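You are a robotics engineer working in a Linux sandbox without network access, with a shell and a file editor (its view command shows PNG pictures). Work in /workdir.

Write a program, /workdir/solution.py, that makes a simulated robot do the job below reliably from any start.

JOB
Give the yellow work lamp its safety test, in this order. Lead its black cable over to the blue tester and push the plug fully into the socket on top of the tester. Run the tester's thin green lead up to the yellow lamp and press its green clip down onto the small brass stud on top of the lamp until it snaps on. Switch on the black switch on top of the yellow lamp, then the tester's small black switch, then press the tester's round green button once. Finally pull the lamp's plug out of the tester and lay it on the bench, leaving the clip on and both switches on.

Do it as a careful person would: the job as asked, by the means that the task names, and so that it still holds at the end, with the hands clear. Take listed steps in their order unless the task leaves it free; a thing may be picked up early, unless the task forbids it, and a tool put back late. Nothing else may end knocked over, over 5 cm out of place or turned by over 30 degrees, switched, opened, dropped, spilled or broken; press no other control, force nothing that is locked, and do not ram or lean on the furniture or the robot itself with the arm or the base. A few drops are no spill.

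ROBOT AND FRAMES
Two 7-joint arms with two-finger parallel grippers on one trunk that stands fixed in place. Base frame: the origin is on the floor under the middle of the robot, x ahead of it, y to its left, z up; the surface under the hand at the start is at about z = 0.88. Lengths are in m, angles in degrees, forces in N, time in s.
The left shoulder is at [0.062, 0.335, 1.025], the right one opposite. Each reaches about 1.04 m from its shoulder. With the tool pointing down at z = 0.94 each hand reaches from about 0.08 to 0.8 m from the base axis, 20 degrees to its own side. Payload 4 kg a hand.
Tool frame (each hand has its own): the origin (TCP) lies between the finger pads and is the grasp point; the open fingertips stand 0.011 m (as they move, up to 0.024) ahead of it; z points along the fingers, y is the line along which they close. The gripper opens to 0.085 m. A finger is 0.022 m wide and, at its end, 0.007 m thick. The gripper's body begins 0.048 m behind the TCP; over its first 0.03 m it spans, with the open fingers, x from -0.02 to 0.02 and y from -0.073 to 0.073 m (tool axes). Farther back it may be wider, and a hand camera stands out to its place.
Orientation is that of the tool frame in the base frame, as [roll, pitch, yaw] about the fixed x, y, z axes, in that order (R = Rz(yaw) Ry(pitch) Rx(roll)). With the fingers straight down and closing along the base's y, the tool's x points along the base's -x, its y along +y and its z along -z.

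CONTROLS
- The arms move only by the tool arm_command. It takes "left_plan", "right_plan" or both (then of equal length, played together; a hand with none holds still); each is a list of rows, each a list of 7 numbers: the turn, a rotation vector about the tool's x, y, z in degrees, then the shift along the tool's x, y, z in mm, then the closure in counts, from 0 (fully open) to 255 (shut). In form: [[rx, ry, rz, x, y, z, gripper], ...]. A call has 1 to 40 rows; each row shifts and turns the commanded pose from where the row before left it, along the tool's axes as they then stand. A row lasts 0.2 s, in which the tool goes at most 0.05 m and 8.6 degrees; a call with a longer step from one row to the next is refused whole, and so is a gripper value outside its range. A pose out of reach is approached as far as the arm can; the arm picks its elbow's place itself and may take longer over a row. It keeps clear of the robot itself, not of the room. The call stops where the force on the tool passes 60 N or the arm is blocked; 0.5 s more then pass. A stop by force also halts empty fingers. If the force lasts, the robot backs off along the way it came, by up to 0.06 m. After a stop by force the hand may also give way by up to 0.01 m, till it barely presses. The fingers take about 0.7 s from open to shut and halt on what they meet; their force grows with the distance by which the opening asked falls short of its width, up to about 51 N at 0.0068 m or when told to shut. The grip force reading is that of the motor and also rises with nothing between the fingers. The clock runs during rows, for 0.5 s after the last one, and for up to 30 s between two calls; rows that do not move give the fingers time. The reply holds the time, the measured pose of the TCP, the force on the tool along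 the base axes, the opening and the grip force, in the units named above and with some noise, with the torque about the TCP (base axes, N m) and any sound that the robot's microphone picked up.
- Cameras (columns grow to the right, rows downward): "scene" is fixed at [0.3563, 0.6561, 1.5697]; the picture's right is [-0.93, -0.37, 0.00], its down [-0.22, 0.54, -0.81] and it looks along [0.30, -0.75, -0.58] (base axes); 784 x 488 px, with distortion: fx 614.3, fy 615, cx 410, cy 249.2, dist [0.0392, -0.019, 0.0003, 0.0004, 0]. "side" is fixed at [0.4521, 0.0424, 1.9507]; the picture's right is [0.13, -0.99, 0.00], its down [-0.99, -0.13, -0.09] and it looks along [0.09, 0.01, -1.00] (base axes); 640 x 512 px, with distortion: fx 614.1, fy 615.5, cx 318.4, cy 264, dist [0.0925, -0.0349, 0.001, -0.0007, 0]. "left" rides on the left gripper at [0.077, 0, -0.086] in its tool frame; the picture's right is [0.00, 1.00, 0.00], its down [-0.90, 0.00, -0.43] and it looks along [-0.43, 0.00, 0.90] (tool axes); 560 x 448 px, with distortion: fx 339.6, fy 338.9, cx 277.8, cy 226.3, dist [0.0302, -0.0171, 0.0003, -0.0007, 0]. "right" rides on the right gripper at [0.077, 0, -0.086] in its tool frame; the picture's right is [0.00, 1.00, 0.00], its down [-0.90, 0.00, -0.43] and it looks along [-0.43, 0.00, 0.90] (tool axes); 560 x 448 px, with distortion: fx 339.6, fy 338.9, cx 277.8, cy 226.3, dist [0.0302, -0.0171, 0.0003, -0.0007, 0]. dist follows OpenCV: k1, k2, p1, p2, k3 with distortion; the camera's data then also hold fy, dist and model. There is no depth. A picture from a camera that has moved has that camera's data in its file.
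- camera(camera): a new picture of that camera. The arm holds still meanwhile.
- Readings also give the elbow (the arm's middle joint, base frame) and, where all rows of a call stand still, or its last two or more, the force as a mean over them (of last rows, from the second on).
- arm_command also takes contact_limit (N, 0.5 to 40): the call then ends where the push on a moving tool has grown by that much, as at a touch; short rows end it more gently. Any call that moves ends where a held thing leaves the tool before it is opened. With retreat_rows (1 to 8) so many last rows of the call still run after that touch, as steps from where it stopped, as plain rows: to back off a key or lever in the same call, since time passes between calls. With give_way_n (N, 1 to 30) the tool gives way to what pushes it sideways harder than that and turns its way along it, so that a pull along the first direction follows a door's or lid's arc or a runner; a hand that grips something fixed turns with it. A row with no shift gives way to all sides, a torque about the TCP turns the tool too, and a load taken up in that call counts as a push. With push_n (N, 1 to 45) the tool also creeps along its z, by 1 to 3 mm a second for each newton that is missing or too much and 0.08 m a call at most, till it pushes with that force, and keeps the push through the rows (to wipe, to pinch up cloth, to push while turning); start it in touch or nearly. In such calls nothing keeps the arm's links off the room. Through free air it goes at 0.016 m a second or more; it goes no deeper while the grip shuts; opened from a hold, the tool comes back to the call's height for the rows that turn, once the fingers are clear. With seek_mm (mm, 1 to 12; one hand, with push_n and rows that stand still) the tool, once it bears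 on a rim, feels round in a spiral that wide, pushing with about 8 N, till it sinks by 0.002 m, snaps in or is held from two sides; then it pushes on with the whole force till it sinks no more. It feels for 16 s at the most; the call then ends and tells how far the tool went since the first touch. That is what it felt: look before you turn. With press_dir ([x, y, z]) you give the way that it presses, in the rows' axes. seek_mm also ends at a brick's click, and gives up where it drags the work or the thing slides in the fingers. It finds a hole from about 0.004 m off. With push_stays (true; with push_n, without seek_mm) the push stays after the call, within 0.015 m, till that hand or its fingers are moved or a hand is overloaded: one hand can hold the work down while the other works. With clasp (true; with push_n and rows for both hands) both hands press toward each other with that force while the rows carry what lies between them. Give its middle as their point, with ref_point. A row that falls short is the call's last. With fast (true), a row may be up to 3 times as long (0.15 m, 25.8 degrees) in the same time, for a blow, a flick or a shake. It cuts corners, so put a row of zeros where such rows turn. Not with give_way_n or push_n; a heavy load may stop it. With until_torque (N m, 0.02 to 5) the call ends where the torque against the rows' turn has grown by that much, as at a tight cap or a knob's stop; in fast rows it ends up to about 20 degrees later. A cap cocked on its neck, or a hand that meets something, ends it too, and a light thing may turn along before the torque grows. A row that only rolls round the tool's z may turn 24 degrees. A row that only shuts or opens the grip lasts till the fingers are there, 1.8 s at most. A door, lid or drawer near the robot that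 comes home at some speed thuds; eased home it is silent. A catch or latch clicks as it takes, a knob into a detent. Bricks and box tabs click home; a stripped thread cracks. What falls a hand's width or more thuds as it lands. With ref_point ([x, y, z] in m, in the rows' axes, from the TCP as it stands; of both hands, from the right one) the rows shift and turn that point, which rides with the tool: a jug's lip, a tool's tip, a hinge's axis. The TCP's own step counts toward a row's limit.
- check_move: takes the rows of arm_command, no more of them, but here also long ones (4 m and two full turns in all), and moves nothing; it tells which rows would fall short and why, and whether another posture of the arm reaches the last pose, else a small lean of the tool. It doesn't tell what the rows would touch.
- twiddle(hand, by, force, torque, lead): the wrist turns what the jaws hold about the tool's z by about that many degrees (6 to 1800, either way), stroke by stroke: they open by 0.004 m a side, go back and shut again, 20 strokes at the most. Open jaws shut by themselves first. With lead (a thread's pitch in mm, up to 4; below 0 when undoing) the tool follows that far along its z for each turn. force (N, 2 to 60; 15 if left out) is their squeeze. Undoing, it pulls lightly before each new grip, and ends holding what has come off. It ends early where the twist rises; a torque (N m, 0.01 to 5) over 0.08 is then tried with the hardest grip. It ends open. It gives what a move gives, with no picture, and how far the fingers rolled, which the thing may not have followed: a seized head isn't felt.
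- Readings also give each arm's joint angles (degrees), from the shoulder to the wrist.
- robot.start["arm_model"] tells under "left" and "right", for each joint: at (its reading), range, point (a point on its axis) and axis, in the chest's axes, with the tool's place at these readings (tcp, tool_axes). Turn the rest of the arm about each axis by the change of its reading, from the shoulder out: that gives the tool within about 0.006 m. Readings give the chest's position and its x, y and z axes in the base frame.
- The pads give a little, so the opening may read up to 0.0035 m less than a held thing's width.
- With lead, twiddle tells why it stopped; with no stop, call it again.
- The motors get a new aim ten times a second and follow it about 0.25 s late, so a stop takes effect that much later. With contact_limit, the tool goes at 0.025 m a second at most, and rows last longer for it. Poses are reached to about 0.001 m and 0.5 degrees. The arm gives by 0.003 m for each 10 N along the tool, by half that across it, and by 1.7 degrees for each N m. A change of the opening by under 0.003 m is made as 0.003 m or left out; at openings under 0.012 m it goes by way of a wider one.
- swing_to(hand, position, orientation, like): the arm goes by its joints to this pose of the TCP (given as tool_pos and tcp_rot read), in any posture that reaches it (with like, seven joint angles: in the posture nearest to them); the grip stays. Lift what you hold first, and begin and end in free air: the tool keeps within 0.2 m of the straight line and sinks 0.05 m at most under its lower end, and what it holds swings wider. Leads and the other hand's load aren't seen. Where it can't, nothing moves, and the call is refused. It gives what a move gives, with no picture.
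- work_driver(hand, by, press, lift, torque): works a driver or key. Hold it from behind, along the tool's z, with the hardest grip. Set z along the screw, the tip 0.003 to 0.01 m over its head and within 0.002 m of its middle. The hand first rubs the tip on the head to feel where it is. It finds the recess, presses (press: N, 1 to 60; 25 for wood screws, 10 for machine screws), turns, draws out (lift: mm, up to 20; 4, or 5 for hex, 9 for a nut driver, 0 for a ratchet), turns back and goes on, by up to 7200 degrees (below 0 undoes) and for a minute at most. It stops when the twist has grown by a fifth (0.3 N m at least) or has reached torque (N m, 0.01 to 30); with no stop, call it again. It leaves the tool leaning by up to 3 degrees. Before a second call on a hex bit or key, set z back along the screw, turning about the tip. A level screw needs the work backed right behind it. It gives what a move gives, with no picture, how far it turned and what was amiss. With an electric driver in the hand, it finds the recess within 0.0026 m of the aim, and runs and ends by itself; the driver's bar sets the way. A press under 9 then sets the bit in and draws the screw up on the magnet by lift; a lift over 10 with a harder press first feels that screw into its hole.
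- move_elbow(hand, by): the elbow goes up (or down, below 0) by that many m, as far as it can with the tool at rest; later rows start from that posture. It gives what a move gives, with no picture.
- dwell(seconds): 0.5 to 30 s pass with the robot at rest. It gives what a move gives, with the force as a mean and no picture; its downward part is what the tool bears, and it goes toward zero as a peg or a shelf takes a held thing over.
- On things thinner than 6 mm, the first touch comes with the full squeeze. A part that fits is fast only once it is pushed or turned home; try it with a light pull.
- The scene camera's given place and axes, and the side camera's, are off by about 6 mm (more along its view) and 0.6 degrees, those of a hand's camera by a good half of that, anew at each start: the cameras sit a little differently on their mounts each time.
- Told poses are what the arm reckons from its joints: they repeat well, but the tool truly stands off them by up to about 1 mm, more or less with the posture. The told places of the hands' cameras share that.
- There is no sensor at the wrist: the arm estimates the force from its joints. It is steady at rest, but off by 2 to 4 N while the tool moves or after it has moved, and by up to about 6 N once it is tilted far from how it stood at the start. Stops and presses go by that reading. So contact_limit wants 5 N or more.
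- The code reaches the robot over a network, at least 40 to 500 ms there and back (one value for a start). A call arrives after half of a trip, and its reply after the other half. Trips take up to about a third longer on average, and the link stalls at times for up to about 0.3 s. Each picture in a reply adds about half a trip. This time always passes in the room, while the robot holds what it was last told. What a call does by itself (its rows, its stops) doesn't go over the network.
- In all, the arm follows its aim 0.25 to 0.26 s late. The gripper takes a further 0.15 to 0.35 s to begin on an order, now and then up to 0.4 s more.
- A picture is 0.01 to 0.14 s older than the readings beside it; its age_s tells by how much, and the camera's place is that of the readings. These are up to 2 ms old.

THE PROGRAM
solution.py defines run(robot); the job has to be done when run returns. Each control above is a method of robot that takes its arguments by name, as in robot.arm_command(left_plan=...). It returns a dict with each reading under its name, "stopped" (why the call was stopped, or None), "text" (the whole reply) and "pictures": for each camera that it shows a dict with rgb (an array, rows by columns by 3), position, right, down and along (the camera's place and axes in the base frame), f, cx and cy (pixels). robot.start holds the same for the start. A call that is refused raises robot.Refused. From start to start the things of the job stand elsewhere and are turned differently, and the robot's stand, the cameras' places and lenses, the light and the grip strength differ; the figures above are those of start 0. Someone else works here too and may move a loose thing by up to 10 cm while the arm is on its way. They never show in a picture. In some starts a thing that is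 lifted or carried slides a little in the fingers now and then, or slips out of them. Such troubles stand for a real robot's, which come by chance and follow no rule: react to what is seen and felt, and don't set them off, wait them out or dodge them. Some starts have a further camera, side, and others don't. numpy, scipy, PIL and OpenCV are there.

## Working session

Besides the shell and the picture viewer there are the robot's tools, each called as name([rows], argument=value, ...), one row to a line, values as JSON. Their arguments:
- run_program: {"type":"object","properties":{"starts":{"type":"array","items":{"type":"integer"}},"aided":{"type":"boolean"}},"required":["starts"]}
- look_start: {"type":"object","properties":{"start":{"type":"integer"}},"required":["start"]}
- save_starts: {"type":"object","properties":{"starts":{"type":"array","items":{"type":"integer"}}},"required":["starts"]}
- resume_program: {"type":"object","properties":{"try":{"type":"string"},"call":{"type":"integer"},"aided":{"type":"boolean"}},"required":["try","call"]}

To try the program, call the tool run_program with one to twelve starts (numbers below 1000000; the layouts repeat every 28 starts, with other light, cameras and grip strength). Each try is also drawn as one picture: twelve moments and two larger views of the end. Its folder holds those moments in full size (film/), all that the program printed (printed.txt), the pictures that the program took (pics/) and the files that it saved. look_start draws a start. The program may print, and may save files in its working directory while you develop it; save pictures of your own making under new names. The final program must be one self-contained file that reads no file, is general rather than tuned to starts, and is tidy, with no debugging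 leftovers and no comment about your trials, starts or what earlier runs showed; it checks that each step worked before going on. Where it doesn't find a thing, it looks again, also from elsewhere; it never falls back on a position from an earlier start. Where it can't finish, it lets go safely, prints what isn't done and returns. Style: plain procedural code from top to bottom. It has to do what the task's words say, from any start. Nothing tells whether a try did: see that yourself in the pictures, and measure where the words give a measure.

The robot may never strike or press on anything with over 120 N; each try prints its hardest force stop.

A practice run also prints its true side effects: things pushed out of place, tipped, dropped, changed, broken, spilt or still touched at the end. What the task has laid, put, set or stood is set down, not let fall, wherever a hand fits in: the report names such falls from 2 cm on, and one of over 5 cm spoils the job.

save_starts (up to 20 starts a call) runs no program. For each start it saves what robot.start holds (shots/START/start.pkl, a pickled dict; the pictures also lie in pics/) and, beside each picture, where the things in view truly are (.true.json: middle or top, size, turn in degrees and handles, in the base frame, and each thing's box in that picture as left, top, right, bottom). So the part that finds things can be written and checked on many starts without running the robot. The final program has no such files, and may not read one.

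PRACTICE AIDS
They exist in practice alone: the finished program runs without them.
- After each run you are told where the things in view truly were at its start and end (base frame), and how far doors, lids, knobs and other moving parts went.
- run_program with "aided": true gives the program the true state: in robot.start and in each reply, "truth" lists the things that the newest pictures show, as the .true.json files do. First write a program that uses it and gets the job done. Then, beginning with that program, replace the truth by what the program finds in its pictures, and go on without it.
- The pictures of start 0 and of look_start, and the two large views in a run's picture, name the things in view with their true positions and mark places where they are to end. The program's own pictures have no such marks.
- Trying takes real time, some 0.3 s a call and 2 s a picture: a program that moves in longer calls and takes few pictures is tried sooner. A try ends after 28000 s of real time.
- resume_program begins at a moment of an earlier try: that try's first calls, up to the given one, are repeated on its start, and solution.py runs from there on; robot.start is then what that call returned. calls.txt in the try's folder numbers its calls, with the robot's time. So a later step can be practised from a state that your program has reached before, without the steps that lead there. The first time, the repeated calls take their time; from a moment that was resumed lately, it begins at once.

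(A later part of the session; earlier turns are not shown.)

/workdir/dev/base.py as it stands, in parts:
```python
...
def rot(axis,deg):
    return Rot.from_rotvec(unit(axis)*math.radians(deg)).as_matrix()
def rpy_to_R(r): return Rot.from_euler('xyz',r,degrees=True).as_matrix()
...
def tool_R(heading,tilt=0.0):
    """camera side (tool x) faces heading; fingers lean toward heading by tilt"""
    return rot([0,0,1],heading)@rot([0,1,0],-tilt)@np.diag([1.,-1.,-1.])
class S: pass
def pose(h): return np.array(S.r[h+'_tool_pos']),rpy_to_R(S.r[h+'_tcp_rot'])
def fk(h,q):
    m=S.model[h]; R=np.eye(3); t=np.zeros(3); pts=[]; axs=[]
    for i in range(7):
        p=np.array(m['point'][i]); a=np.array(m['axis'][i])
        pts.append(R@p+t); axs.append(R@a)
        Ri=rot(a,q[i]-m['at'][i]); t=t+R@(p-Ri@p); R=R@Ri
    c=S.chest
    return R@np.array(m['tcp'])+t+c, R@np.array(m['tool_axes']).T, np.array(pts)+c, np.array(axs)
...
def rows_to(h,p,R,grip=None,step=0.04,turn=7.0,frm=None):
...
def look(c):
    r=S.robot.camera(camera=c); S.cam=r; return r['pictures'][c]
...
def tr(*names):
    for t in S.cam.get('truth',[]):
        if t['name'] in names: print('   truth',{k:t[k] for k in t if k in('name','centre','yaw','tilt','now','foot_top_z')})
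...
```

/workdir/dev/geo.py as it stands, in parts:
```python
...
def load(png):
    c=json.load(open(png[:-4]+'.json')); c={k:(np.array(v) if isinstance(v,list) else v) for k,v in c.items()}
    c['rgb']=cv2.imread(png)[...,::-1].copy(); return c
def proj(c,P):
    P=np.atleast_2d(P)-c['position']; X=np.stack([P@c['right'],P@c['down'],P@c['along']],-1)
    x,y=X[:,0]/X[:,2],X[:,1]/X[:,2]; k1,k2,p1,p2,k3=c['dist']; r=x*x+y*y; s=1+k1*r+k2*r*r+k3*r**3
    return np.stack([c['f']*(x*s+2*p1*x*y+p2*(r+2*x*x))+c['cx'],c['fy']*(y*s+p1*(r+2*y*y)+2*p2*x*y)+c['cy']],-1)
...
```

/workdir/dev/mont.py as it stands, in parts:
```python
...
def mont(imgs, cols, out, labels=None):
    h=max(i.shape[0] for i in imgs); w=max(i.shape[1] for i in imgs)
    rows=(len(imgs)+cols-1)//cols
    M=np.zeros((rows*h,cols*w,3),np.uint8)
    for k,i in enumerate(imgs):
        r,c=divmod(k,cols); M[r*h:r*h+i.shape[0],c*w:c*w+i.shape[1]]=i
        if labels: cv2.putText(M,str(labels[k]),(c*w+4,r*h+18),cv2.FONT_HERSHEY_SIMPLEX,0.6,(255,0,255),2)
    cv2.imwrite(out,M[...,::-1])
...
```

View /tmp/v/a.png

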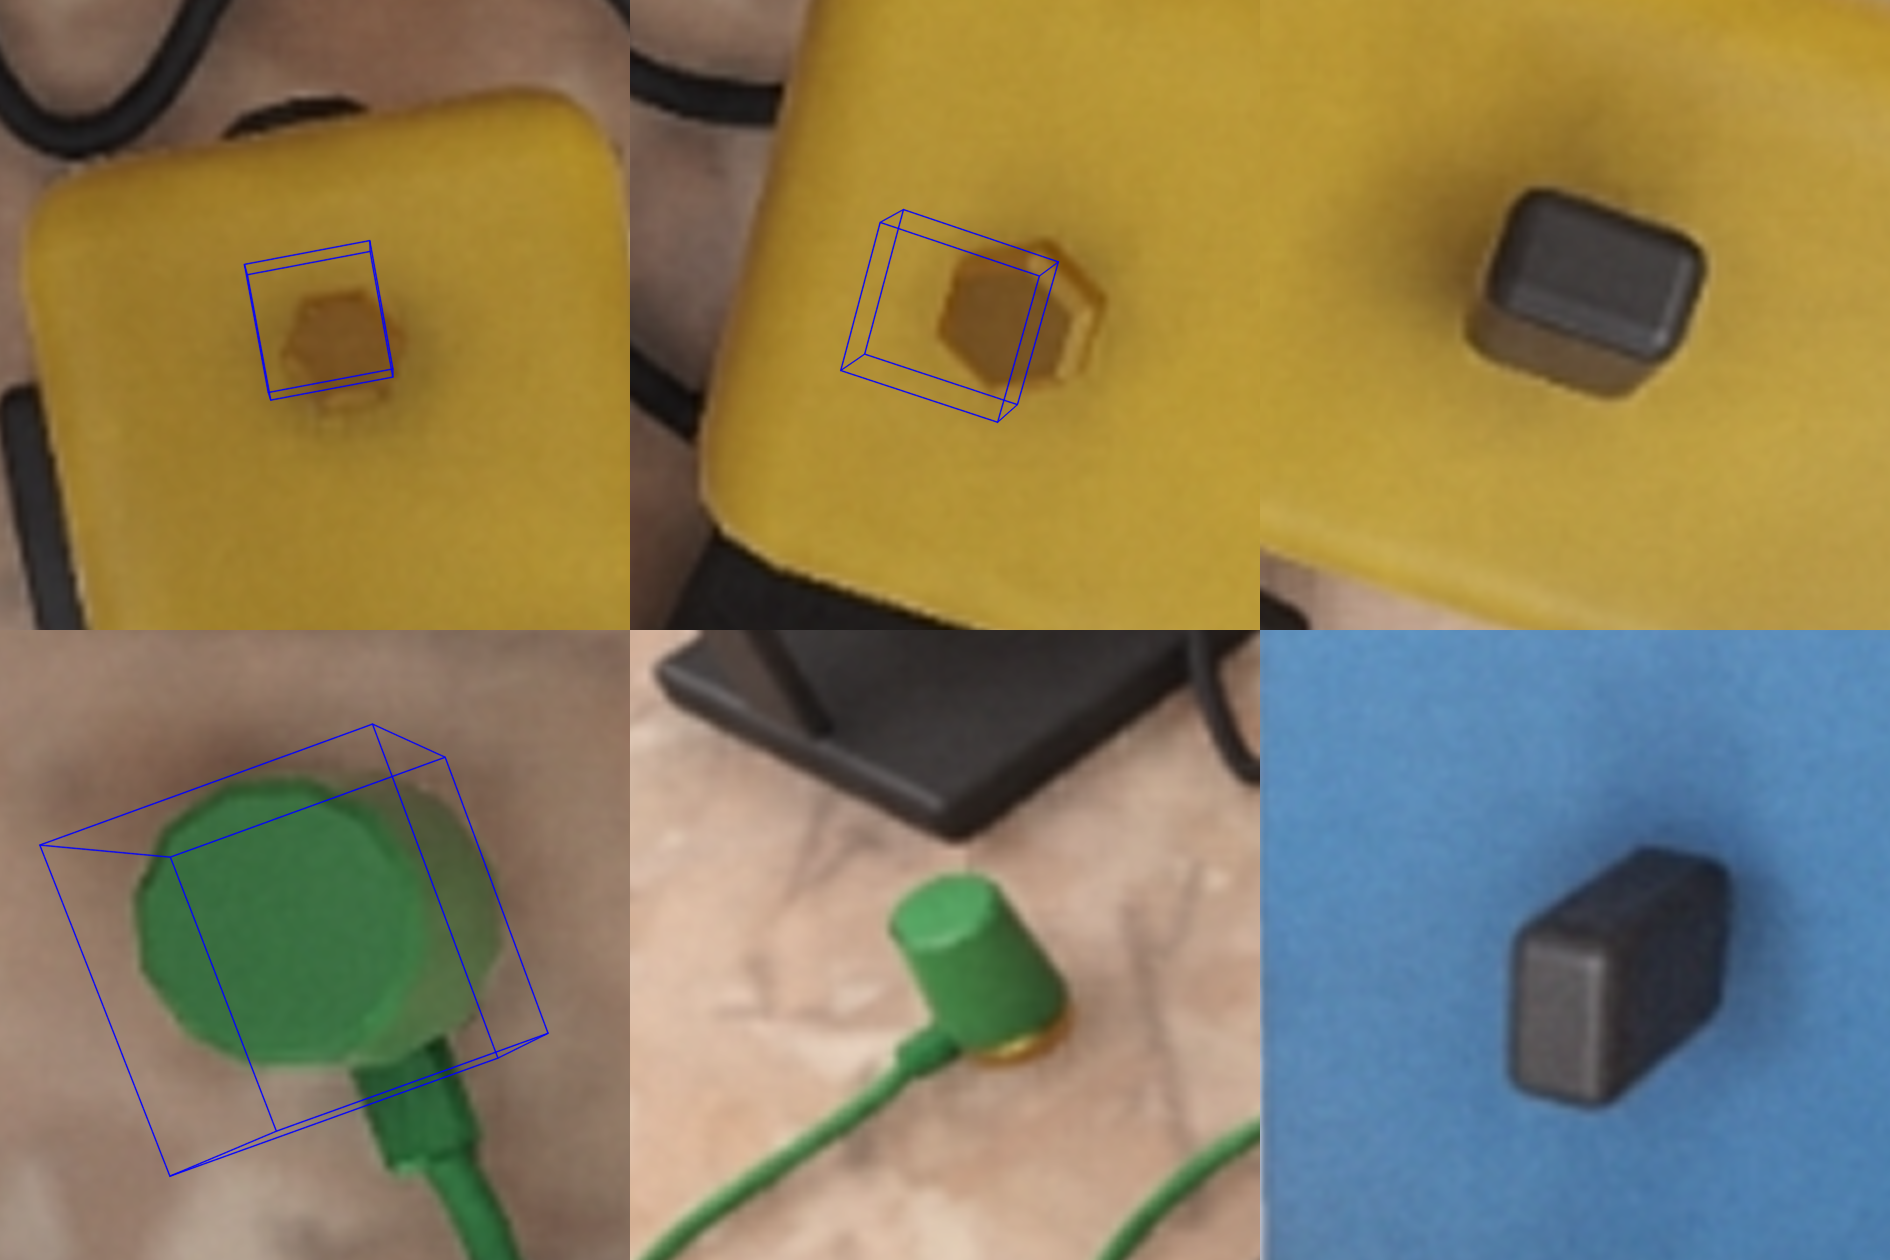

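```bash
mkdir -p /workdir/dev/parts; cd /workdir; cat > dev/t_ik.py <<'E'
import re,pickle,numpy as np,sys
sys.path.insert(0,'/workdir/dev')
from base import *
def logs(run):
    out=[]
    for l in open(f'/workdir/runs/{run}/printed.txt'):
        m=re.match(r'\s*(left|right) (?:t )?([\d.]+) \[([^\]]*)\] (\[[^\]]*\]) (?:q )?(\[[^\]]*\])',l)
        if m: out.append((m[1],np.array(m[3].split(),float),eval(m[4]),np.array(eval(m[5]))))
    return out
def sim(h,q,p,R,W,lam=1e-4,ns=0):
    p0,R0,_,_=fk(h,q); rv=Rot.from_matrix(R0.T@R).as_rotvec(); q=q.copy()
    n=30
    for k in list(range(1,n+1))+[n]*3:
        pk=p0+(p-p0)*k/n; Rk=R0@Rot.from_rotvec(rv*k/n).as_matrix()
        pc,Rc,pts,ax=fk(h,q); e=np.r_[pk-pc,Rot.from_matrix(Rk@Rc.T).as_rotvec()]
        J=np.vstack([np.cross(ax,pc-pts).T,ax.T])
        q+=np.degrees(W*(J.T@np.linalg.solve((J*W)@J.T+lam*np.eye(6),e)))
    return q
for run,s in (('004_start0',0),('005_start17',17)):
    st=pickle.load(open(f'/workdir/shots/{s}/start.pkl','rb')); S.model=st['arm_model']; S.chest=np.array(st['chest position'])
    last={}
    for h,p,r,q in logs(run)[:18]:
        if h in last and np.abs(q-last[h]).max()>5:
            print(h,q,np.round(sim(h,last[h],p,rpy_to_R(r),np.ones(7))-q,1))
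        last[h]=q
E
python3 dev/t_ik.py
```

```text
left [ 15.2  14.9   6.1  75.2   2.   70.6 -10. ] [ 0.3 -0.   0.5  0.  -0.2  0.   0.2]
left [ 0.2 28.5 -6.2 60.  -5.3 85.6 54.6] [ 0.1  0.   0.4 -0.  -0.2  0.   0.1]
left [29.9 27.3  1.9 55.   2.2 78.1 -8.7] [ 0.1  0.   0.4 -0.1 -0.3 -0.   0.2]
left [19.4 38.1 -0.3 64.6 -0.8 37.4  1.1] [ 0.  -0.   0.2  0.  -0.3 -0.   0.2]
left [15.8 48.7 -2.4 66.2 -1.4 20.4  4.5] [ 0.   0.1  0.2 -0.1 -0.1 -0.  -0.1]
left [ 32.9  19.6   1.9  67.2   3.3  72.9 -11.5] [ 0.2 -0.1  0.2  0.1 -0.1 -0.1  0.1]
left [ 32.8  14.2   1.3 108.7   5.8  37.9 -15.8] [ 0.4 -0.   0.6  0.1 -0.3 -0.1  0.4]
left [26.  -9.6 12.3 89.8 -0.1 79.7  6.4] [-3.2  0.2 -2.4 -0.1 -0.7 -0.   0.8]
right [  9.1  19.1 -12.3  92.5  13.5  50.7 -26.7] [-0.1  0.1 -0.2 -0.1  0.1  0.  -0. ]
right [ 13.4  40.5 -32.7  62.   20.7  83.1  47.8] [-0.3  0.2 -0.8 -0.1  0.5  0.1 -0.2]
left [-114.4  -38.   -94.9   57.3  -46.2   83.1    8.7] [-0.   0.2 -0.5 -0.   0.5 -0.2 -0.2]
left [-131.9  -53.1 -107.6   64.   -61.4   64.6   23.3] [-0.1  0.2 -0.5 -0.1  0.6 -0.2 -0.2]
left [-138.3  -59.9 -109.8   53.8  -64.2   65.1   19.6] [-0.   0.1 -0.2  0.   0.2 -0.1 -0.1]
left [-110.4  -36.6 -108.7   73.9  -54.8   69.8   44.2] [ 0.1 -0.2  0.5 -0.  -0.4  0.2  0.2]
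right [ 72.6 -45.   59.5 144.9  34.4  -1.4   3.6] [  0.3  -0.3   0.1  -0.1 -10.7   0.1  10.8]
right [ 113.6 -102.7   79.2  125.4   52.6   15.5   37.3] [ 0.6 -2.  -2.1 -0.1  5.7  2.3 -5.5]
right [ 63.3 -39.2  36.3  95.9  21.8  95.1   6.5] [-0.   0.1 -0.   0.  -0.  -0.   0. ]
left [-104.2  -61.4  -90.1   39.3  -55.2   86.1  -30.3] [-0.2  1.6 -5.4 -0.   5.2 -1.7 -1.2]
left [-101.9  -63.6  -90.3   45.5  -56.    81.5  -28.2] [-0.1 -0.  -0.1 -0.   0.1  0.1 -0.1]
```

```bash
cd /workdir; grep -n "47.5" runs/005_start17/calls.txt; cat >> dev/base.py <<'E'
def sync(h): S.aim[h]=pose(h)
def go(h,p,R=None,step=0.04,**kw):
    if R is None: R=S.aim[h][1]
    rows=rows_to(h,np.array(p,float),R,None,step,frm=S.aim[h])
    S.aim[h]=(np.array(p,float),R)
    for i in range(0,len(rows),40):
        S.r=S.robot.arm_command(**{h+'_plan':rows[i:i+40]},**kw)
        if S.r['stopped']: sync(h); break
    return S.r
def short(h,tag=''):
    p,R=pose(h)
    print(tag,'t',S.r['time_s'],np.round(p,4),S.r[h+'_tcp_rot'],'F',S.r[h+'_wrist_force'],'T',S.r[h+'_ft_torque'],'w',S.r[h+'_width'],[l[:200] for l in S.r['text'].split('\n') if not l.startswith(('left_','right_','left joints','right joints','chest','time_s','stops so'))])
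E
cat dev/base.py > solution.py; cat >> solution.py <<'E'

def run(robot):
    S.robot=robot; S.r=robot.start; S.grip={'left':255,'right':0}; S.aim={}; h='left'; sync(h)
    P='yellow task lamp plug'
    R0=tool_R(0,30); tip=np.array([0.55,-0.195,0.977]); off=np.array([0.5407,-0.1954,1.0069])-[0.55,-0.195,0.960]
    for tag,dx,dy,pitch,yaw,roll in [('0',0,0,0,0,0),('x2',2,0,0,0,0),('x3.5',3.5,0,0,0,0),('x5',5,0,0,0,0),('y2',0,2,0,0,0),('y3.5',0,3.5,0,0,0),('p6',0,0,6,0,0),('p12',0,0,12,0,0),('yaw8',0,0,0,-8,0),('yaw15',0,0,0,-15,0)]:
        Q=rot([0,0,1],yaw)@rot([0,1,0],-pitch)@rot([1,0,0],roll)
        R=Q@R0; p=tip+[dx/1000,dy/1000,0]+Q@off
        go(h,p+[0,0,0.005],R); short(h,'---- '+tag)
        go(h,p+[0,0,-0.025],R,step=0.003,contact_limit=8); short(h,'touch')
        S.r=robot.arm_command(left_plan=[[0,0,0,0,0,0,255]]*10,push_n=25,press_dir=[float(x) for x in R.T@[0,0,-1]]); short(h,'push')
        sync(h)
        look('left'); tr(P)
        if pose(h)[0][2]>p[2]-0.012:
            S.r=robot.arm_command(left_plan=[[0,0,0,0,0,0,255]]*5,push_n=25,seek_mm=6,press_dir=[float(x) for x in R.T@[0,0,-1]]); short(h,'seek')
            look('left'); tr(P); sync(h)
        go(h,pose(h)[0]+[0,0,0.045],step=0.005); short(h,'out')
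        sync(h)
E
```

```text
28:28 47.5 s arm_command
```

resume_program(try="runs/005_start17", call=28, aided=true)

```text
start 17: the program ran to its end; ended at 214 s after 64 calls; force stops 0; side effects: task lamp plug is still touched; picture: runs/007_start17/film.png
truly, at the start (base frame, m): yellow task lamp plug middle [0.797, 0.086, 0.902], turned 80.0 degrees; test outlet on top of the appliance tester middle [0.55, -0.195, 0.958], turned 90.0 degrees; yellow task lamp middle [0.553, 0.233, 0.967], turned -173.0 degrees; yellow task lamp switch middle [0.552, 0.238, 1.06], turned to -0.0 degrees (shut 0.0, open 60.0); appliance tester power switch middle [0.515, -0.035, 0.95], turned to -0.0 degrees (shut 0.0, open 60.0); appliance tester test button middle [0.52, -0.09, 0.944], slid to -0.0 (shut 0.0, open 0.004); voltage pen switch middle [0.367, -0.333, 0.908], turned to -0.0 degrees (shut 0.0, open 60.0); voltage pen middle [0.357, -0.385, 0.891], turned 170.0 degrees; heat gun dial middle [0.455, -0.6, 1.095], turned to 0.0 degrees (shut 0.0, open 120.0); electrician bench second drawer middle [0.476, -0.312, 0.762], slid to 0.0 (shut 0.0, open 0.34); earth test lead middle [0.409, -0.034, 0.883]; heat gun lead middle [0.712, -0.528, 1.041]; green earth clip middle [0.47, 0.12, 0.897], turned -90.0 degrees; red task lamp switch middle [0.595, 0.43, 1.06], turned to -0.0 degrees (shut 0.0, open 60.0); ceiling rose middle [0.71, 0.21, 1.467], turned -88.0 degrees; white flex offcut middle [0.332, 0.025, 0.883]
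truly, at the end (base frame, m): yellow task lamp plug middle [0.549, -0.188, 1.036], turned 75.0 degrees; test outlet on top of the appliance tester middle [0.55, -0.195, 0.958], turned 90.0 degrees; yellow task lamp middle [0.553, 0.233, 0.967], turned -173.0 degrees; yellow task lamp switch middle [0.552, 0.238, 1.06], turned to -0.0 degrees (shut 0.0, open 60.0); appliance tester power switch middle [0.515, -0.035, 0.95], turned to -0.0 degrees (shut 0.0, open 60.0); appliance tester test button middle [0.52, -0.09, 0.944], slid to -0.0 (shut 0.0, open 0.004); yellow task lamp lead middle [0.653, -0.036, 0.943]; appliance tester lead middle [0.757, -0.199, 0.917]; earth test lead middle [0.409, -0.034, 0.883]; voltage pen switch middle [0.367, -0.333, 0.908], turned to -0.0 degrees (shut 0.0, open 60.0); appliance tester plug middle [0.841, -0.17, 1.04], turned -90.0 degrees; voltage pen middle [0.357, -0.385, 0.891], turned 170.0 degrees; electrician bench second drawer middle [0.476, -0.312, 0.762], slid to 0.0 (shut 0.0, open 0.34); white flex offcut middle [0.332, 0.025, 0.883]; green earth clip middle [0.47, 0.12, 0.897], turned -90.0 degrees; heat gun plug middle [0.841, -0.41, 1.04], turned -90.0 degrees
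truly, parts that move: yellow task lamp switch turns from 0 (shut) to 60 (open) degrees: -0 at the start, -0 to -0 on the way, -0 at the end; appliance tester power switch turns from 0 (shut) to 60 (open) degrees: -0 at the start, -0 to -0 on the way, -0 at the end; appliance tester test button slides from 0 (shut) to 4 (open) mm: -0 at the start, -0 to -0 on the way, -0 at the end; voltage pen switch turns from 0 (shut) to 60 (open) degrees: -0 at the start, -0 to -0 on the way, -0 at the end; heat gun dial turns from 0 (shut) to 120 (open) degrees: 0 at the start, 0 to 0 on the way, 0 at the end; electrician bench second drawer slides from 0 (shut) to 340 (open) mm: 0 at the start, 0 to 0 on the way, 0 at the end; red task lamp switch turns from 0 (shut) to 60 (open) degrees: -0 at the start, -0 to -0 on the way, -0 at the end; electrician bench first drawer slides from 0 (shut) to 340 (open) mm: 0 at the start, 0 to 0 on the way, 0 at the end
 row 5 (left hand): it sank and bears again, or is held from two sides; the commanded pose is now the measured one']
   truth {'name': 'yellow task lamp plug', 'centre': [0.548, -0.194, 0.992], 'yaw': 90.0, 'tilt': 6, 'foot_top_z': [0.966, 1.017]}
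out t 161.3 [ 0.5372 -0.1942  1.0593] [177.2, -37.7, 2.3] F [-1.1, -1.4, -0.7] T [-0.1, -0.14, 0.07] w 0.036 []
---- yaw8 t 162.5 [ 0.5407 -0.1943  1.0299] [179.7, -30.2, -7.8] F [-0.1, -1.1, -0.3] T [-0.02, 0.05, -0.03] w 0.036 []
touch t 164.7 [ 0.5417 -0.194   1.0199] [-179.9, -30.8, -7.8] F [0.4, -0.8, 1.5] T [-0.18, -0.21, -0.04] w 0.036 ["stopped in row 7 (left hand): the force on the tool changed by as much as was asked; the commanded pose now lies on the row's line, as far along as the tool got"]
push t 167.4 [ 0.5414 -0.1935  1.0195] [179.7, -31.4, -7.5] F [-2.4, 1.3, 24.0] T [-0.08, -0.36, 0.07] w 0.036 []
   truth {'name': 'yellow task lamp plug', 'centre': [0.55, -0.194, 0.996], 'yaw': 82.0, 'tilt': 0, 'foot_top_z': [0.974, 1.019]}
seek t 184.8 [ 0.5426 -0.1984  1.0207] [-179.9, -29.9, -12.1] F [-0.1, -2.3, 7.4] T [0.03, -0.37, 0.1] w 0.036 ['the left tool went since the first touch: [0.0011, -0.0051, 0.0013]']
   truth {'name': 'yellow task lamp plug', 'centre': [0.55, -0.2, 0.998], 'yaw': 78.0, 'tilt': 2, 'foot_top_z': [0.974, 1.021]}
out t 187.7 [ 0.5424 -0.199   1.0596] [-179.5, -29.6, -12.4] F [-0.7, -1.7, 0.6] T [0.12, -0.09, -0.09] w 0.036 []
---- yaw15 t 188.7 [ 0.5407 -0.1926  1.0296] [179.9, -29.9, -15.0] F [-1.7, -0.9, 1.2] T [0.11, 0.01, -0.12] w 0.036 []
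touch t 190.8 [ 0.5408 -0.1934  1.0207] [-180.0, -29.8, -14.9] F [-1.0, -0.8, 2.5] T [-0.02, 0.2, -0.02] w 0.036 ["stopped in row 7 (left hand): the force on the tool changed by as much as was asked; the commanded pose now lies on the row's line, as far along as the tool got"]
push t 193.6 [ 0.5407 -0.1925  1.0204] [179.0, -30.9, -14.5] F [-5.1, 2.3, 24.8] T [-0.22, 0.21, -0.13] w 0.036 []
   truth {'name': 'yellow task lamp plug', 'centre': [0.548, -0.195, 0.997], 'yaw': 75.0, 'tilt': 1, 'foot_top_z': [0.974, 1.02]}
seek t 210.9 [ 0.539  -0.1871  1.0207] [179.8, -30.1, -15.0] F [-4.4, -2.7, 8.2] T [-0.05, -0.09, 0.09] w 0.036 ['the left tool went since the first touch: [-0.0018, 0.0054, 0.0003]']
   truth {'name': 'yellow task lamp plug', 'centre': [0.546, -0.189, 0.998], 'yaw': 75.0, 'tilt': 2, 'foot_top_z': [0.974, 1.021]}
out t 213.9 [ 0.5408 -0.186   1.0594] [-179.8, -29.7, -15.2] F [-1.5, -0.5, 0.2] T [0.0, -0.09, -0.06] w 0.036 []
```

```bash
cd /workdir; sed 's/stopped in row/stop/; s/the force on the tool changed by as much as was asked.*/limit/; s/.name.: .yellow task lamp plug., //' runs/007_start17/printed.txt | cut -c1-260 | head -48
```

```text
---- 0 t 49.2 [ 0.5415 -0.1953  1.0294] [-180.0, -29.9, 0.0] F [-2.5, -1.1, 1.3] T [-0.11, -0.09, -0.02] w 0.036 []
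touch t 51.6 [ 0.5407 -0.1953  1.0149] [-180.0, -29.9, 0.0] F [-1.8, -1.9, 1.5] T [0.0, -0.16, 0.06] w 0.036 ["stop 8 (left hand): limit
push t 54.4 [ 0.5402 -0.1947  1.0076] [179.2, -30.6, 0.4] F [-6.7, 0.2, 24.6] T [0.06, 0.03, 0.19] w 0.036 []
   truth {'centre': [0.55, -0.195, 0.984], 'yaw': 90.0, 'tilt': 2, 'foot_top_z': [0.961, 1.007]}
out t 57.5 [ 0.5418 -0.1957  1.0331] [-179.8, -30.1, -0.2] F [-1.9, -1.6, 0.0] T [0.16, -0.16, 0.04] w 0.036 []
---- x2 t 58.5 [ 0.5425 -0.1953  1.0286] [179.7, -30.3, 0.0] F [-2.9, -1.1, -0.9] T [0.06, -0.29, 0.08] w 0.036 []
touch t 60.6 [ 0.5407 -0.1951  1.0155] [179.8, -30.0, 0.0] F [-3.2, -0.9, 1.4] T [0.07, 0.15, 0.31] w 0.036 ["stop 7 (left hand): limit
push t 63.4 [ 0.5403 -0.195   1.0081] [179.3, -30.6, 0.3] F [-10.4, 2.6, 24.5] T [0.1, 0.09, 0.32] w 0.036 []
   truth {'centre': [0.55, -0.195, 0.984], 'yaw': 90.0, 'tilt': 1, 'foot_top_z': [0.961, 1.007]}
out t 66.3 [ 0.5423 -0.1962  1.0344] [179.7, -30.1, 0.1] F [-1.8, -1.4, -0.8] T [-0.11, -0.32, -0.13] w 0.036 []
---- x3.5 t 67.3 [ 0.5443 -0.1954  1.0284] [179.8, -30.1, 0.0] F [-1.2, -1.2, 0.5] T [-0.06, -0.14, 0.13] w 0.036 []
touch t 69.3 [ 0.5441 -0.1954  1.0214] [179.6, -30.3, 0.1] F [-1.6, -0.4, 2.0] T [-0.04, 0.0, 0.08] w 0.036 ["stop 6 (left hand): limit
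push t 72.1 [ 0.5436 -0.1959  1.0213] [179.8, -30.9, 0.3] F [-5.0, -0.7, 24.2] T [0.27, 0.07, 0.14] w 0.036 []
   truth {'centre': [0.553, -0.196, 0.998], 'yaw': 90.0, 'tilt': 2, 'foot_top_z': [0.974, 1.021]}
seek t 77.2 [ 0.5407 -0.1935  1.0087] [177.5, -30.2, 1.1] F [0.1, -0.7, 3.0] T [0.28, 0.24, 0.19] w 0.036 ['the left tool went since the first touch: [-0.0029, 0.002, -0.0126]', 'stop 5 (left hand): it sank and bears again, or is held from two sides; the comma
   truth {'centre': [0.55, -0.194, 0.985], 'yaw': 90.0, 'tilt': 2, 'foot_top_z': [0.961, 1.008]}
out t 80.1 [ 0.5414 -0.1937  1.0537] [177.3, -30.2, 1.2] F [-1.5, -0.5, 0.6] T [-0.07, 0.06, -0.23] w 0.036 []
---- x5 t 81.1 [ 0.545  -0.195   1.0295] [179.8, -30.1, 0.3] F [-2.5, 0.4, 1.0] T [-0.19, -0.12, -0.11] w 0.036 []
touch t 83.1 [ 0.5452 -0.1951  1.0213] [179.7, -30.4, 0.3] F [-1.4, 0.4, 2.5] T [-0.21, 0.13, 0.03] w 0.036 ["stop 6 (left hand): limit
push t 85.8 [ 0.5444 -0.1952  1.0209] [179.9, -31.4, 0.1] F [-4.0, 1.5, 24.6] T [0.04, -0.08, 0.03] w 0.036 []
   truth {'centre': [0.554, -0.195, 0.997], 'yaw': 90.0, 'tilt': 2, 'foot_top_z': [0.974, 1.021]}
seek t 91.3 [ 0.5407 -0.1935  1.0084] [177.3, -29.8, 1.1] F [-2.4, -0.5, 2.9] T [-0.01, -0.35, 0.1] w 0.036 ['the left tool went since the first touch: [-0.0036, 0.0017, -0.0126]', 'stop 5 (left hand): it sank and bears again, or is held from two sides; the co
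   truth {'centre': [0.55, -0.194, 0.985], 'yaw': 90.0, 'tilt': 2, 'foot_top_z': [0.961, 1.008]}
out t 94.3 [ 0.5417 -0.1932  1.0535] [177.2, -29.8, 1.1] F [-0.2, -1.0, 0.2] T [-0.1, 0.11, -0.13] w 0.036 []
---- y2 t 95.3 [ 0.5408 -0.1932  1.0292] [179.9, -30.1, 0.2] F [-1.2, -1.0, 1.9] T [0.04, 0.11, -0.1] w 0.036 []
touch t 97.6 [ 0.5403 -0.195   1.0158] [179.9, -30.3, -0.1] F [-0.2, -2.4, 3.3] T [0.16, -0.03, 0.08] w 0.036 ["stop 8 (left hand): limit
push t 100.3 [ 0.5399 -0.1946  1.0084] [179.1, -31.0, 0.3] F [-3.3, -1.7, 24.0] T [0.12, 0.05, 0.1] w 0.036 []
   truth {'centre': [0.549, -0.195, 0.985], 'yaw': 90.0, 'tilt': 2, 'foot_top_z': [0.962, 1.008]}
out t 103.3 [ 0.5413 -0.1952  1.0358] [179.9, -30.1, -0.1] F [-1.0, -1.8, 0.4] T [0.13, -0.1, 0.1] w 0.036 []
---- y3.5 t 104.3 [ 0.5405 -0.1916  1.0284] [179.9, -30.1, 0.3] F [-1.5, -1.3, 0.2] T [0.05, -0.2, 0.16] w 0.036 []
touch t 106.3 [ 0.5406 -0.1918  1.0214] [179.9, -30.0, 0.3] F [-1.5, -1.3, 1.6] T [-0.02, -0.02, 0.1] w 0.036 ["stop 6 (left hand): limit
push t 109.0 [ 0.5399 -0.1915  1.0212] [179.5, -31.0, 0.4] F [-5.1, -0.8, 24.0] T [0.2, -0.09, 0.14] w 0.036 []
   truth {'centre': [0.549, -0.192, 0.998], 'yaw': 90.0, 'tilt': 2, 'foot_top_z': [0.974, 1.021]}
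seek t 115.7 [ 0.5403 -0.1935  1.0097] [177.3, -30.7, 1.1] F [-1.9, -1.2, 2.6] T [-0.06, -0.04, 0.1] w 0.036 ['the left tool went since the first touch: [0.0003, -0.002, -0.0116]', 'stop 5 (left hand): it sank and bears again, or is held from two sides; the co
   truth {'centre': [0.55, -0.194, 0.986], 'yaw': 90.0, 'tilt': 3, 'foot_top_z': [0.962, 1.01]}
out t 118.6 [ 0.5413 -0.193   1.0547] [177.2, -30.7, 1.2] F [-1.4, -1.4, 0.0] T [-0.02, -0.04, -0.22] w 0.036 []
---- p6 t 119.7 [ 0.5365 -0.1956  1.0279] [179.9, -35.9, 0.2] F [-0.5, -2.1, 0.9] T [0.2, -0.01, -0.02] w 0.036 []
touch t 122.0 [ 0.5358 -0.1954  1.0156] [-179.9, -36.4, -0.2] F [-2.0, -0.7, 2.3] T [0.09, -0.16, -0.06] w 0.036 ["stop 8 (left hand): limit
push t 124.8 [ 0.5354 -0.1951  1.0138] [179.7, -37.1, 0.0] F [-4.6, 0.0, 25.4] T [0.38, -0.08, 0.22] w 0.036 []
   truth {'centre': [0.547, -0.195, 0.991], 'yaw': 90.0, 'tilt': 8, 'foot_top_z': [0.966, 1.016]}
seek t 142.1 [ 0.5386 -0.1934  1.0126] [176.5, -34.9, 1.1] F [3.2, 2.4, 4.9] T [0.24, -0.43, -0.27] w 0.036 ['the left tool went since the first touch: [0.0031, 0.0018, -0.001]']
   truth {'centre': [0.549, -0.194, 0.99], 'yaw': 90.0, 'tilt': 4, 'foot_top_z': [0.966, 1.015]}
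out t 145.1 [ 0.5349 -0.1976  1.0526] [176.7, -34.2, 0.9] F [-2.5, -1.5, -1.2] T [0.13, -0.19, -0.08] w 0.036 []
---- p12 t 146.2 [ 0.5313 -0.195   1.0262] [179.7, -42.5, 0.0] F [-1.0, -1.4, -0.1] T [-0.07, -0.1, 0.31] w 0.036 []
touch t 148.5 [ 0.5334 -0.1954  1.0142] [179.9, -42.2, -0.5] F [1.0, -0.2, 2.1] T [-0.11, -0.04, -0.13] w 0.036 ["stop 8 (left hand): limit
push t 151.3 [ 0.5324 -0.195   1.0137] [179.5, -43.6, -0.2] F [-1.3, 1.6, 23.6] T [0.15, -0.14, -0.14] w 0.036 []
   truth {'centre': [0.546, -0.195, 0.993], 'yaw': 90.0, 'tilt': 12, 'foot_top_z': [0.967, 1.019]}
seek t 158.4 [ 0.5372 -0.1936  1.0137] [177.4, -37.7, 1.8] F [0.3, 1.2, 1.8] T [-0.23, 0.12, -0.04] w 0.036 ['the left tool went since the first touch: [0.0046, 0.0012, 0.0]', 'stop 5 (left hand): it sank and bears again, or is held from two sides; the command
```

```bash
cd /workdir/dev/parts; cat > 10_geometry.py <<'E'


# ---------------------------------------------------------------- geometry

def unit(vector):
    vector = np.asarray(vector, float)
    return vector / np.maximum(np.linalg.norm(vector, axis=-1, keepdims=True), 1e-12)


def wrapped(degrees):
    return (degrees + 180.0) % 360.0 - 180.0


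def bearing(vector):
    """Compass angle of a vector's horizontal part, in degrees."""
    return np.degrees(np.arctan2(vector[..., 1], vector[..., 0]))


def level(degrees):
    """The horizontal unit vector with this bearing."""
    return np.array([math.cos(math.radians(degrees)), math.sin(math.radians(degrees)), 0.0])


def angle_between(first, second):
    return np.degrees(np.arccos(np.clip(np.sum(unit(first) * unit(second), axis=-1), -1, 1)))


def turn(axis, degrees):
    return Rotation.from_rotvec(unit(axis) * math.radians(degrees)).as_matrix()


def frame(rotation=np.eye(3), position=(0, 0, 0)):
    pose = np.eye(4)
    pose[:3, :3] = rotation
    pose[:3, 3] = position
    return pose


def small_move(six):
    """The pose made of a shift (m) and a rotation vector (rad)."""
    return frame(Rotation.from_rotvec(six[3:]).as_matrix(), six[:3])


def shifted(pose, by):
    return frame(pose[:3, :3], pose[:3, 3] + by)


def backed(pose, distance):
    """A tool pose drawn back along its fingers."""
    return shifted(pose, -distance * pose[:3, 2])


def placed(pose, points):
    return np.asarray(points, float) @ pose[:3, :3].T + pose[:3, 3]


def inverse(pose):
    return frame(pose[:3, :3].T, -pose[:3, :3].T @ pose[:3, 3])


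def turn_between(first, second):
    return math.degrees(Rotation.from_matrix(first[:3, :3].T @ second[:3, :3]).magnitude())


def tool_pose(position, heading, tilt, roll=0.0):
    """Fingers leaning by tilt toward heading; with no roll the camera is on the upper side."""
    down = np.diag([1.0, -1.0, -1.0])
    return frame(turn(UP, heading) @ turn([0, 1, 0], -tilt) @ down @ turn(UP, roll), position)


def between(first, second, shares):
    """Poses on the straight way from first to second; both may be stacks of poses."""
    first, second = np.broadcast_arrays(first, second)
    spin = Rotation.from_matrix(np.swapaxes(first[..., :3, :3], -1, -2) @ second[..., :3, :3]).as_rotvec()
    poses = []
    for share in shares:
        pose = first + share * (second - first)
        pose[..., :3, :3] = first[..., :3, :3] @ Rotation.from_rotvec(spin * share).as_matrix()
        poses.append(pose)
    return poses


def box(pose, low, high):
    """An obstacle: a box between two corners given in the axes of pose."""
    low, high = np.array(low, float), np.array(high, float)
    return inverse(pose @ frame(position=(low + high) / 2)), (high - low) / 2


def box_distance(obstacle, points):
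    to_box, half = obstacle
    beyond = np.abs(placed(to_box, points)) - half
    return np.linalg.norm(np.maximum(beyond, 0), axis=-1) + np.minimum(beyond.max(axis=-1), 0)
E
cat > 20_arm.py <<'E'


# ---------------------------------------------------------------- model of the arms

def arm_chain(hand, angles):
    """Tool poses, joint points and joint axes for a stack of joint angles."""
    model = known["model"][hand]
    count = len(angles)
    rotation, origin = np.tile(np.eye(3), (count, 1, 1)), np.tile(known["chest"], (count, 1))
    points, axes = np.empty((count, 7, 3)), np.empty((count, 7, 3))
    for joint in range(7):
        point, axis = np.array(model["point"][joint]), unit(model["axis"][joint])
        points[:, joint], axes[:, joint] = rotation @ point + origin, rotation @ axis
        angle = np.radians(angles[:, joint] - model["at"][joint])[:, None, None]
        skew = np.cross(np.eye(3), axis)
        rotation = rotation @ (np.eye(3) + np.sin(angle) * skew + (1 - np.cos(angle)) * (skew @ skew))
        origin = points[:, joint] - rotation @ point
    tool = np.tile(np.eye(4), (count, 1, 1))
    tool[:, :3, :3] = rotation @ unit(model["tool_axes"]).T
    tool[:, :3, 3] = rotation @ model["tcp"] + origin
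    return tool, points, axes


def jacobian(tool, points, axes):
    return np.concatenate([np.cross(axes, tool[:, None, :3, 3] - points), axes], axis=2).transpose(0, 2, 1)


def pose_error(tool, goal):
    spin = goal[:, :3, :3] @ tool[:, :3, :3].transpose(0, 2, 1)
    return np.hstack([goal[:, :3, 3] - tool[:, :3, 3], Rotation.from_matrix(spin).as_rotvec()])


def step_joints(hand, angles, goal, rounds):
    """Joint angles nearer to the goal poses by the least joint motion, as the arm chooses them."""
    for _ in range(rounds):
        tool, points, axes = arm_chain(hand, angles)
        slope = jacobian(tool, points, axes)
        pull = np.linalg.solve(slope @ slope.transpose(0, 2, 1) + 1e-4 * np.eye(6), pose_error(tool, goal)[..., None])
        change = np.degrees(slope.transpose(0, 2, 1) @ pull)[..., 0]
        angles = angles + change / np.maximum(1, np.abs(change).max(axis=1, keepdims=True) / 25)
    return angles


def elbow_up(hand, goal):
    """Joint angles for a stack of tool poses, with the elbow above the line from shoulder to wrist."""
    _, points, _ = arm_chain(hand, np.zeros((1, 7)))
    upper, fore = np.linalg.norm(points[0, 3] - points[0, 1]), np.linalg.norm(points[0, 5] - points[0, 3])
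    line = goal[:, :3, 3] - WRIST_TO_TCP * goal[:, :3, 2] - points[0, 1]
    span = np.clip(np.linalg.norm(line, axis=1), 0.2, upper + fore - 0.004)
    angles = np.zeros((len(goal), 7))
    angles[:, 0] = -bearing(line) if hand == "left" else bearing(line)
    angles[:, 1] = angle_between(line, UP) - np.degrees(np.arccos((upper**2 + span**2 - fore**2) / (2 * upper * span)))
    angles[:, 3] = 180 - np.degrees(np.arccos((upper**2 + fore**2 - span**2) / (2 * upper * fore)))
    angles[:, 5] = 45.0
    for _ in range(12):
        tool, points, axes = arm_chain(hand, angles)
        wrist = axes[:, 4:].transpose(0, 2, 1)
        normal = wrist.transpose(0, 2, 1) @ wrist + 0.02 * np.eye(3)
        change = np.degrees(np.linalg.solve(normal, wrist.transpose(0, 2, 1) @ pose_error(tool, goal)[:, 3:, None]))
        angles[:, 4:] += np.clip(change[..., 0], -35, 35)
    return step_joints(hand, angles, goal, 5)


def tip_reach(width):
    """How far the fingertips stand ahead of the TCP at this opening."""
    return 0.024 - 0.013 * (width / OPEN) ** 2.3


def hand_balls(width):
    """Balls (x, y, z, radius) in the tool frame that cover the hand at this opening."""
    tip, half = tip_reach(width), width / 2
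    finger = [(x, half + 0.004, tip - back, 0.004) for x in (-0.007, 0.007) for back in (0.004, 0.016, 0.03)]
    finger += [(0, half + 0.013, tip - 0.036, 0.014), (0, 0.5 * half + 0.028, tip - 0.058, 0.02),
               (0, 0.25 * half + 0.042, -0.07, 0.021), (0.06, 0.025, -0.168, 0.03)]
    body = [(0, 0, -0.075, 0.032), (0, 0, -0.11, 0.042), (0.083, 0, -0.098, 0.025), (-0.047, 0, -0.112, 0.029)]
    body += [(0, 0, z, 0.048) for z in (-0.15, -0.19, -0.23, -0.27)]
    return np.array(finger + [(x, -y, z, radius) for x, y, z, radius in finger] + body)


def arm_balls(tool, points, width, load=None):
    """Centres and radii of balls that cover hand, load and arm, for stacks of postures."""
    balls = hand_balls(width) if load is None else np.vstack([hand_balls(width), load])
    centres = [balls[:, :3] @ tool[:, :3, :3].transpose(0, 2, 1) + tool[:, None, :3, 3]]
    radii = [balls[:, 3]]
    for first, last, sizes in ((1, 3, (0.055, 0.05, 0.05, 0.05, 0.055, 0.07)), (3, 5, (0.06, 0.047, 0.045, 0.05, 0.06))):
        share = np.linspace(0, 1, len(sizes) + 1)[1:, None]
        centres.append(points[:, None, first] * (1 - share) + points[:, None, last] * share)
        radii.append(sizes)
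    return np.concatenate(centres, axis=1), np.concatenate(radii)
E
cd /workdir; cat > dev/parts/00_head.py <<'E'
"""Safety test of the yellow work lamp, for a robot with two arms.

All lengths are in metres, angles in degrees and forces in newtons. Poses are 4 x 4 matrices in the base frame.
"""
import itertools
import math

import cv2
import numpy as np
from scipy.optimize import least_squares
from scipy.spatial.transform import Rotation

HANDS = ("left", "right")
UP = np.array([0.0, 0.0, 1.0])
BENCH_Z = 0.88
OPEN = 0.085
WRIST_TO_TCP = 0.3095

known = {}
E
cat > dev/lib.py <<'E'
import glob,types,sys,pickle,numpy as np
def source(skip=()):
    return ''.join(open(f).read() for f in sorted(glob.glob('/workdir/dev/parts/*.py')) if not any(s in f for s in skip))
def load():
    m=types.ModuleType('sol'); src=source(); open('/tmp/sol_src.py','w').write(src); exec(compile(src,'/tmp/sol_src.py','exec'),m.__dict__); return m
def start(s): return pickle.load(open(f'/workdir/shots/{s}/start.pkl','rb'))
E
python3 - <<'E'
import sys,time; sys.path.insert(0,'/workdir/dev')
import lib,numpy as np,cv2
from geo import load,proj; from mont import mont
m=lib.load(); st=lib.start(0); m.known.update(model=st['arm_model'],chest=np.array(st['chest position']))
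for h in m.HANDS:
    T,p,a=m.arm_chain(h,np.zeros((1,7))); print(np.round(T[0],3),np.round(p[0],3),np.round(a[0],2))
rng=np.random.default_rng(0)
G=np.array([m.tool_pose([rng.uniform(.4,.85),rng.uniform(-.2,.4),rng.uniform(.9,1.2)],rng.uniform(-150,150),rng.uniform(0,50)) for _ in range(1000)])
t=time.time(); q=m.elbow_up('left',G); print(time.time()-t)
T,p,a=m.arm_chain('left',q); e=np.abs(m.pose_error(T,G)).max(1)
d=np.linalg.norm(G[:,:3,3]-0.3095*G[:,:3,2]-p[:,1],axis=1)
print((d<0.725).sum(),((e<1e-3)&(d<0.725)).sum()); print(np.round(q[(d<0.725)][:12]))
ims=[]
for f,h,q in [('004_start0/pics/004_scene','left',[16.4, -2.3, 4.3, 80.3, 0.8, 81.8, -1.9]),('004_start0/pics/017_scene','left',[15.8, 48.7, -2.4, 66.2, -1.4, 20.4, 4.5]),('004_start0/pics/032_scene','right',[13.4, 40.5, -32.7, 62.0, 20.7, 83.1, 47.8]),('004_start0/pics/018_side','left',[15.8, 48.7, -2.4, 66.2, -1.4, 20.4, 4.5])]:
    c=load('/workdir/runs/'+f+'.png'); im=cv2.resize(c['rgb'],None,fx=1.4,fy=1.4)
    T,p,a=m.arm_chain(h,np.array([q])); C,r=m.arm_balls(T,p,0.085)
    for x,rr in zip(C[0],r):
        u=proj(c,x)[0]*1.4; cv2.circle(im,tuple(int(v) for v in u),int(1.4*c['f']*rr/((x-c['position'])@c['along'])),(0,255,0),1)
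    ims.append(im)
mont(ims,2,'/tmp/v/a.png')
E
```

```text
[[-1.     0.     0.     0.06 ]
 [-0.    -1.    -0.     0.328]
 [ 0.    -0.     1.     2.07 ]
 [ 0.     0.     0.     1.   ]] [[0.06  0.33  0.896]
 [0.06  0.335 1.025]
 [0.06  0.341 1.235]
 [0.06  0.335 1.446]
 [0.06  0.329 1.654]
 [0.06  0.329 1.76 ]
 [0.06  0.328 1.928]] [[ 0.  0. -1.]
 [-0.  1.  0.]
 [-0.  0.  1.]
 [ 0.  1.  0.]
 [ 0.  0.  1.]
 [ 0.  1.  0.]
 [ 0. -0.  1.]]
[[-1.    -0.     0.     0.06 ]
 [ 0.    -1.     0.    -0.329]
 [ 0.     0.     1.     2.07 ]
 [ 0.     0.     0.     1.   ]] [[ 0.06  -0.33   0.896]
 [ 0.06  -0.336  1.025]
 [ 0.06  -0.342  1.235]
 [ 0.06  -0.336  1.446]
 [ 0.06  -0.329  1.654]
 [ 0.06  -0.329  1.76 ]
 [ 0.06  -0.329  1.927]] [[ 0.  0.  1.]
 [ 0.  1.  0.]
 [ 0.  0. -1.]
 [ 0.  1. -0.]
 [ 0. -0. -1.]
 [-0.  1. -0.]
 [-0. -0. -1.]]
0.0968470573425293
568 568
[[  22.   38.   -0.   56.   33.   50.  -49.]
 [ -13.   10.    0.   97.  -22.   69.   81.]
 [  67.   46.   -0.   34.   30.  109. -104.]
 [   9.   15.    0.   70.   29.   81.  -66.]
 [  26.   41.   -0.   44.   -8.   77.   23.]
 [  31.   23.    0.   61.   -2.   95.   50.]
 [  44.   50.   -0.   52.   15.   73.  -72.]
 [  -1.   42.    0.   69.    3.   70. -102.]
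 [  34.   33.   -0.   37.   11.  103.  -50.]
 [  -9.   28.    0.   86.  -13.   74.  126.]
 [  22.   41.   -0.   30.    9.   98.  -38.]
 [  10.   45.    0.   33.   11.  116. -144.]]
```

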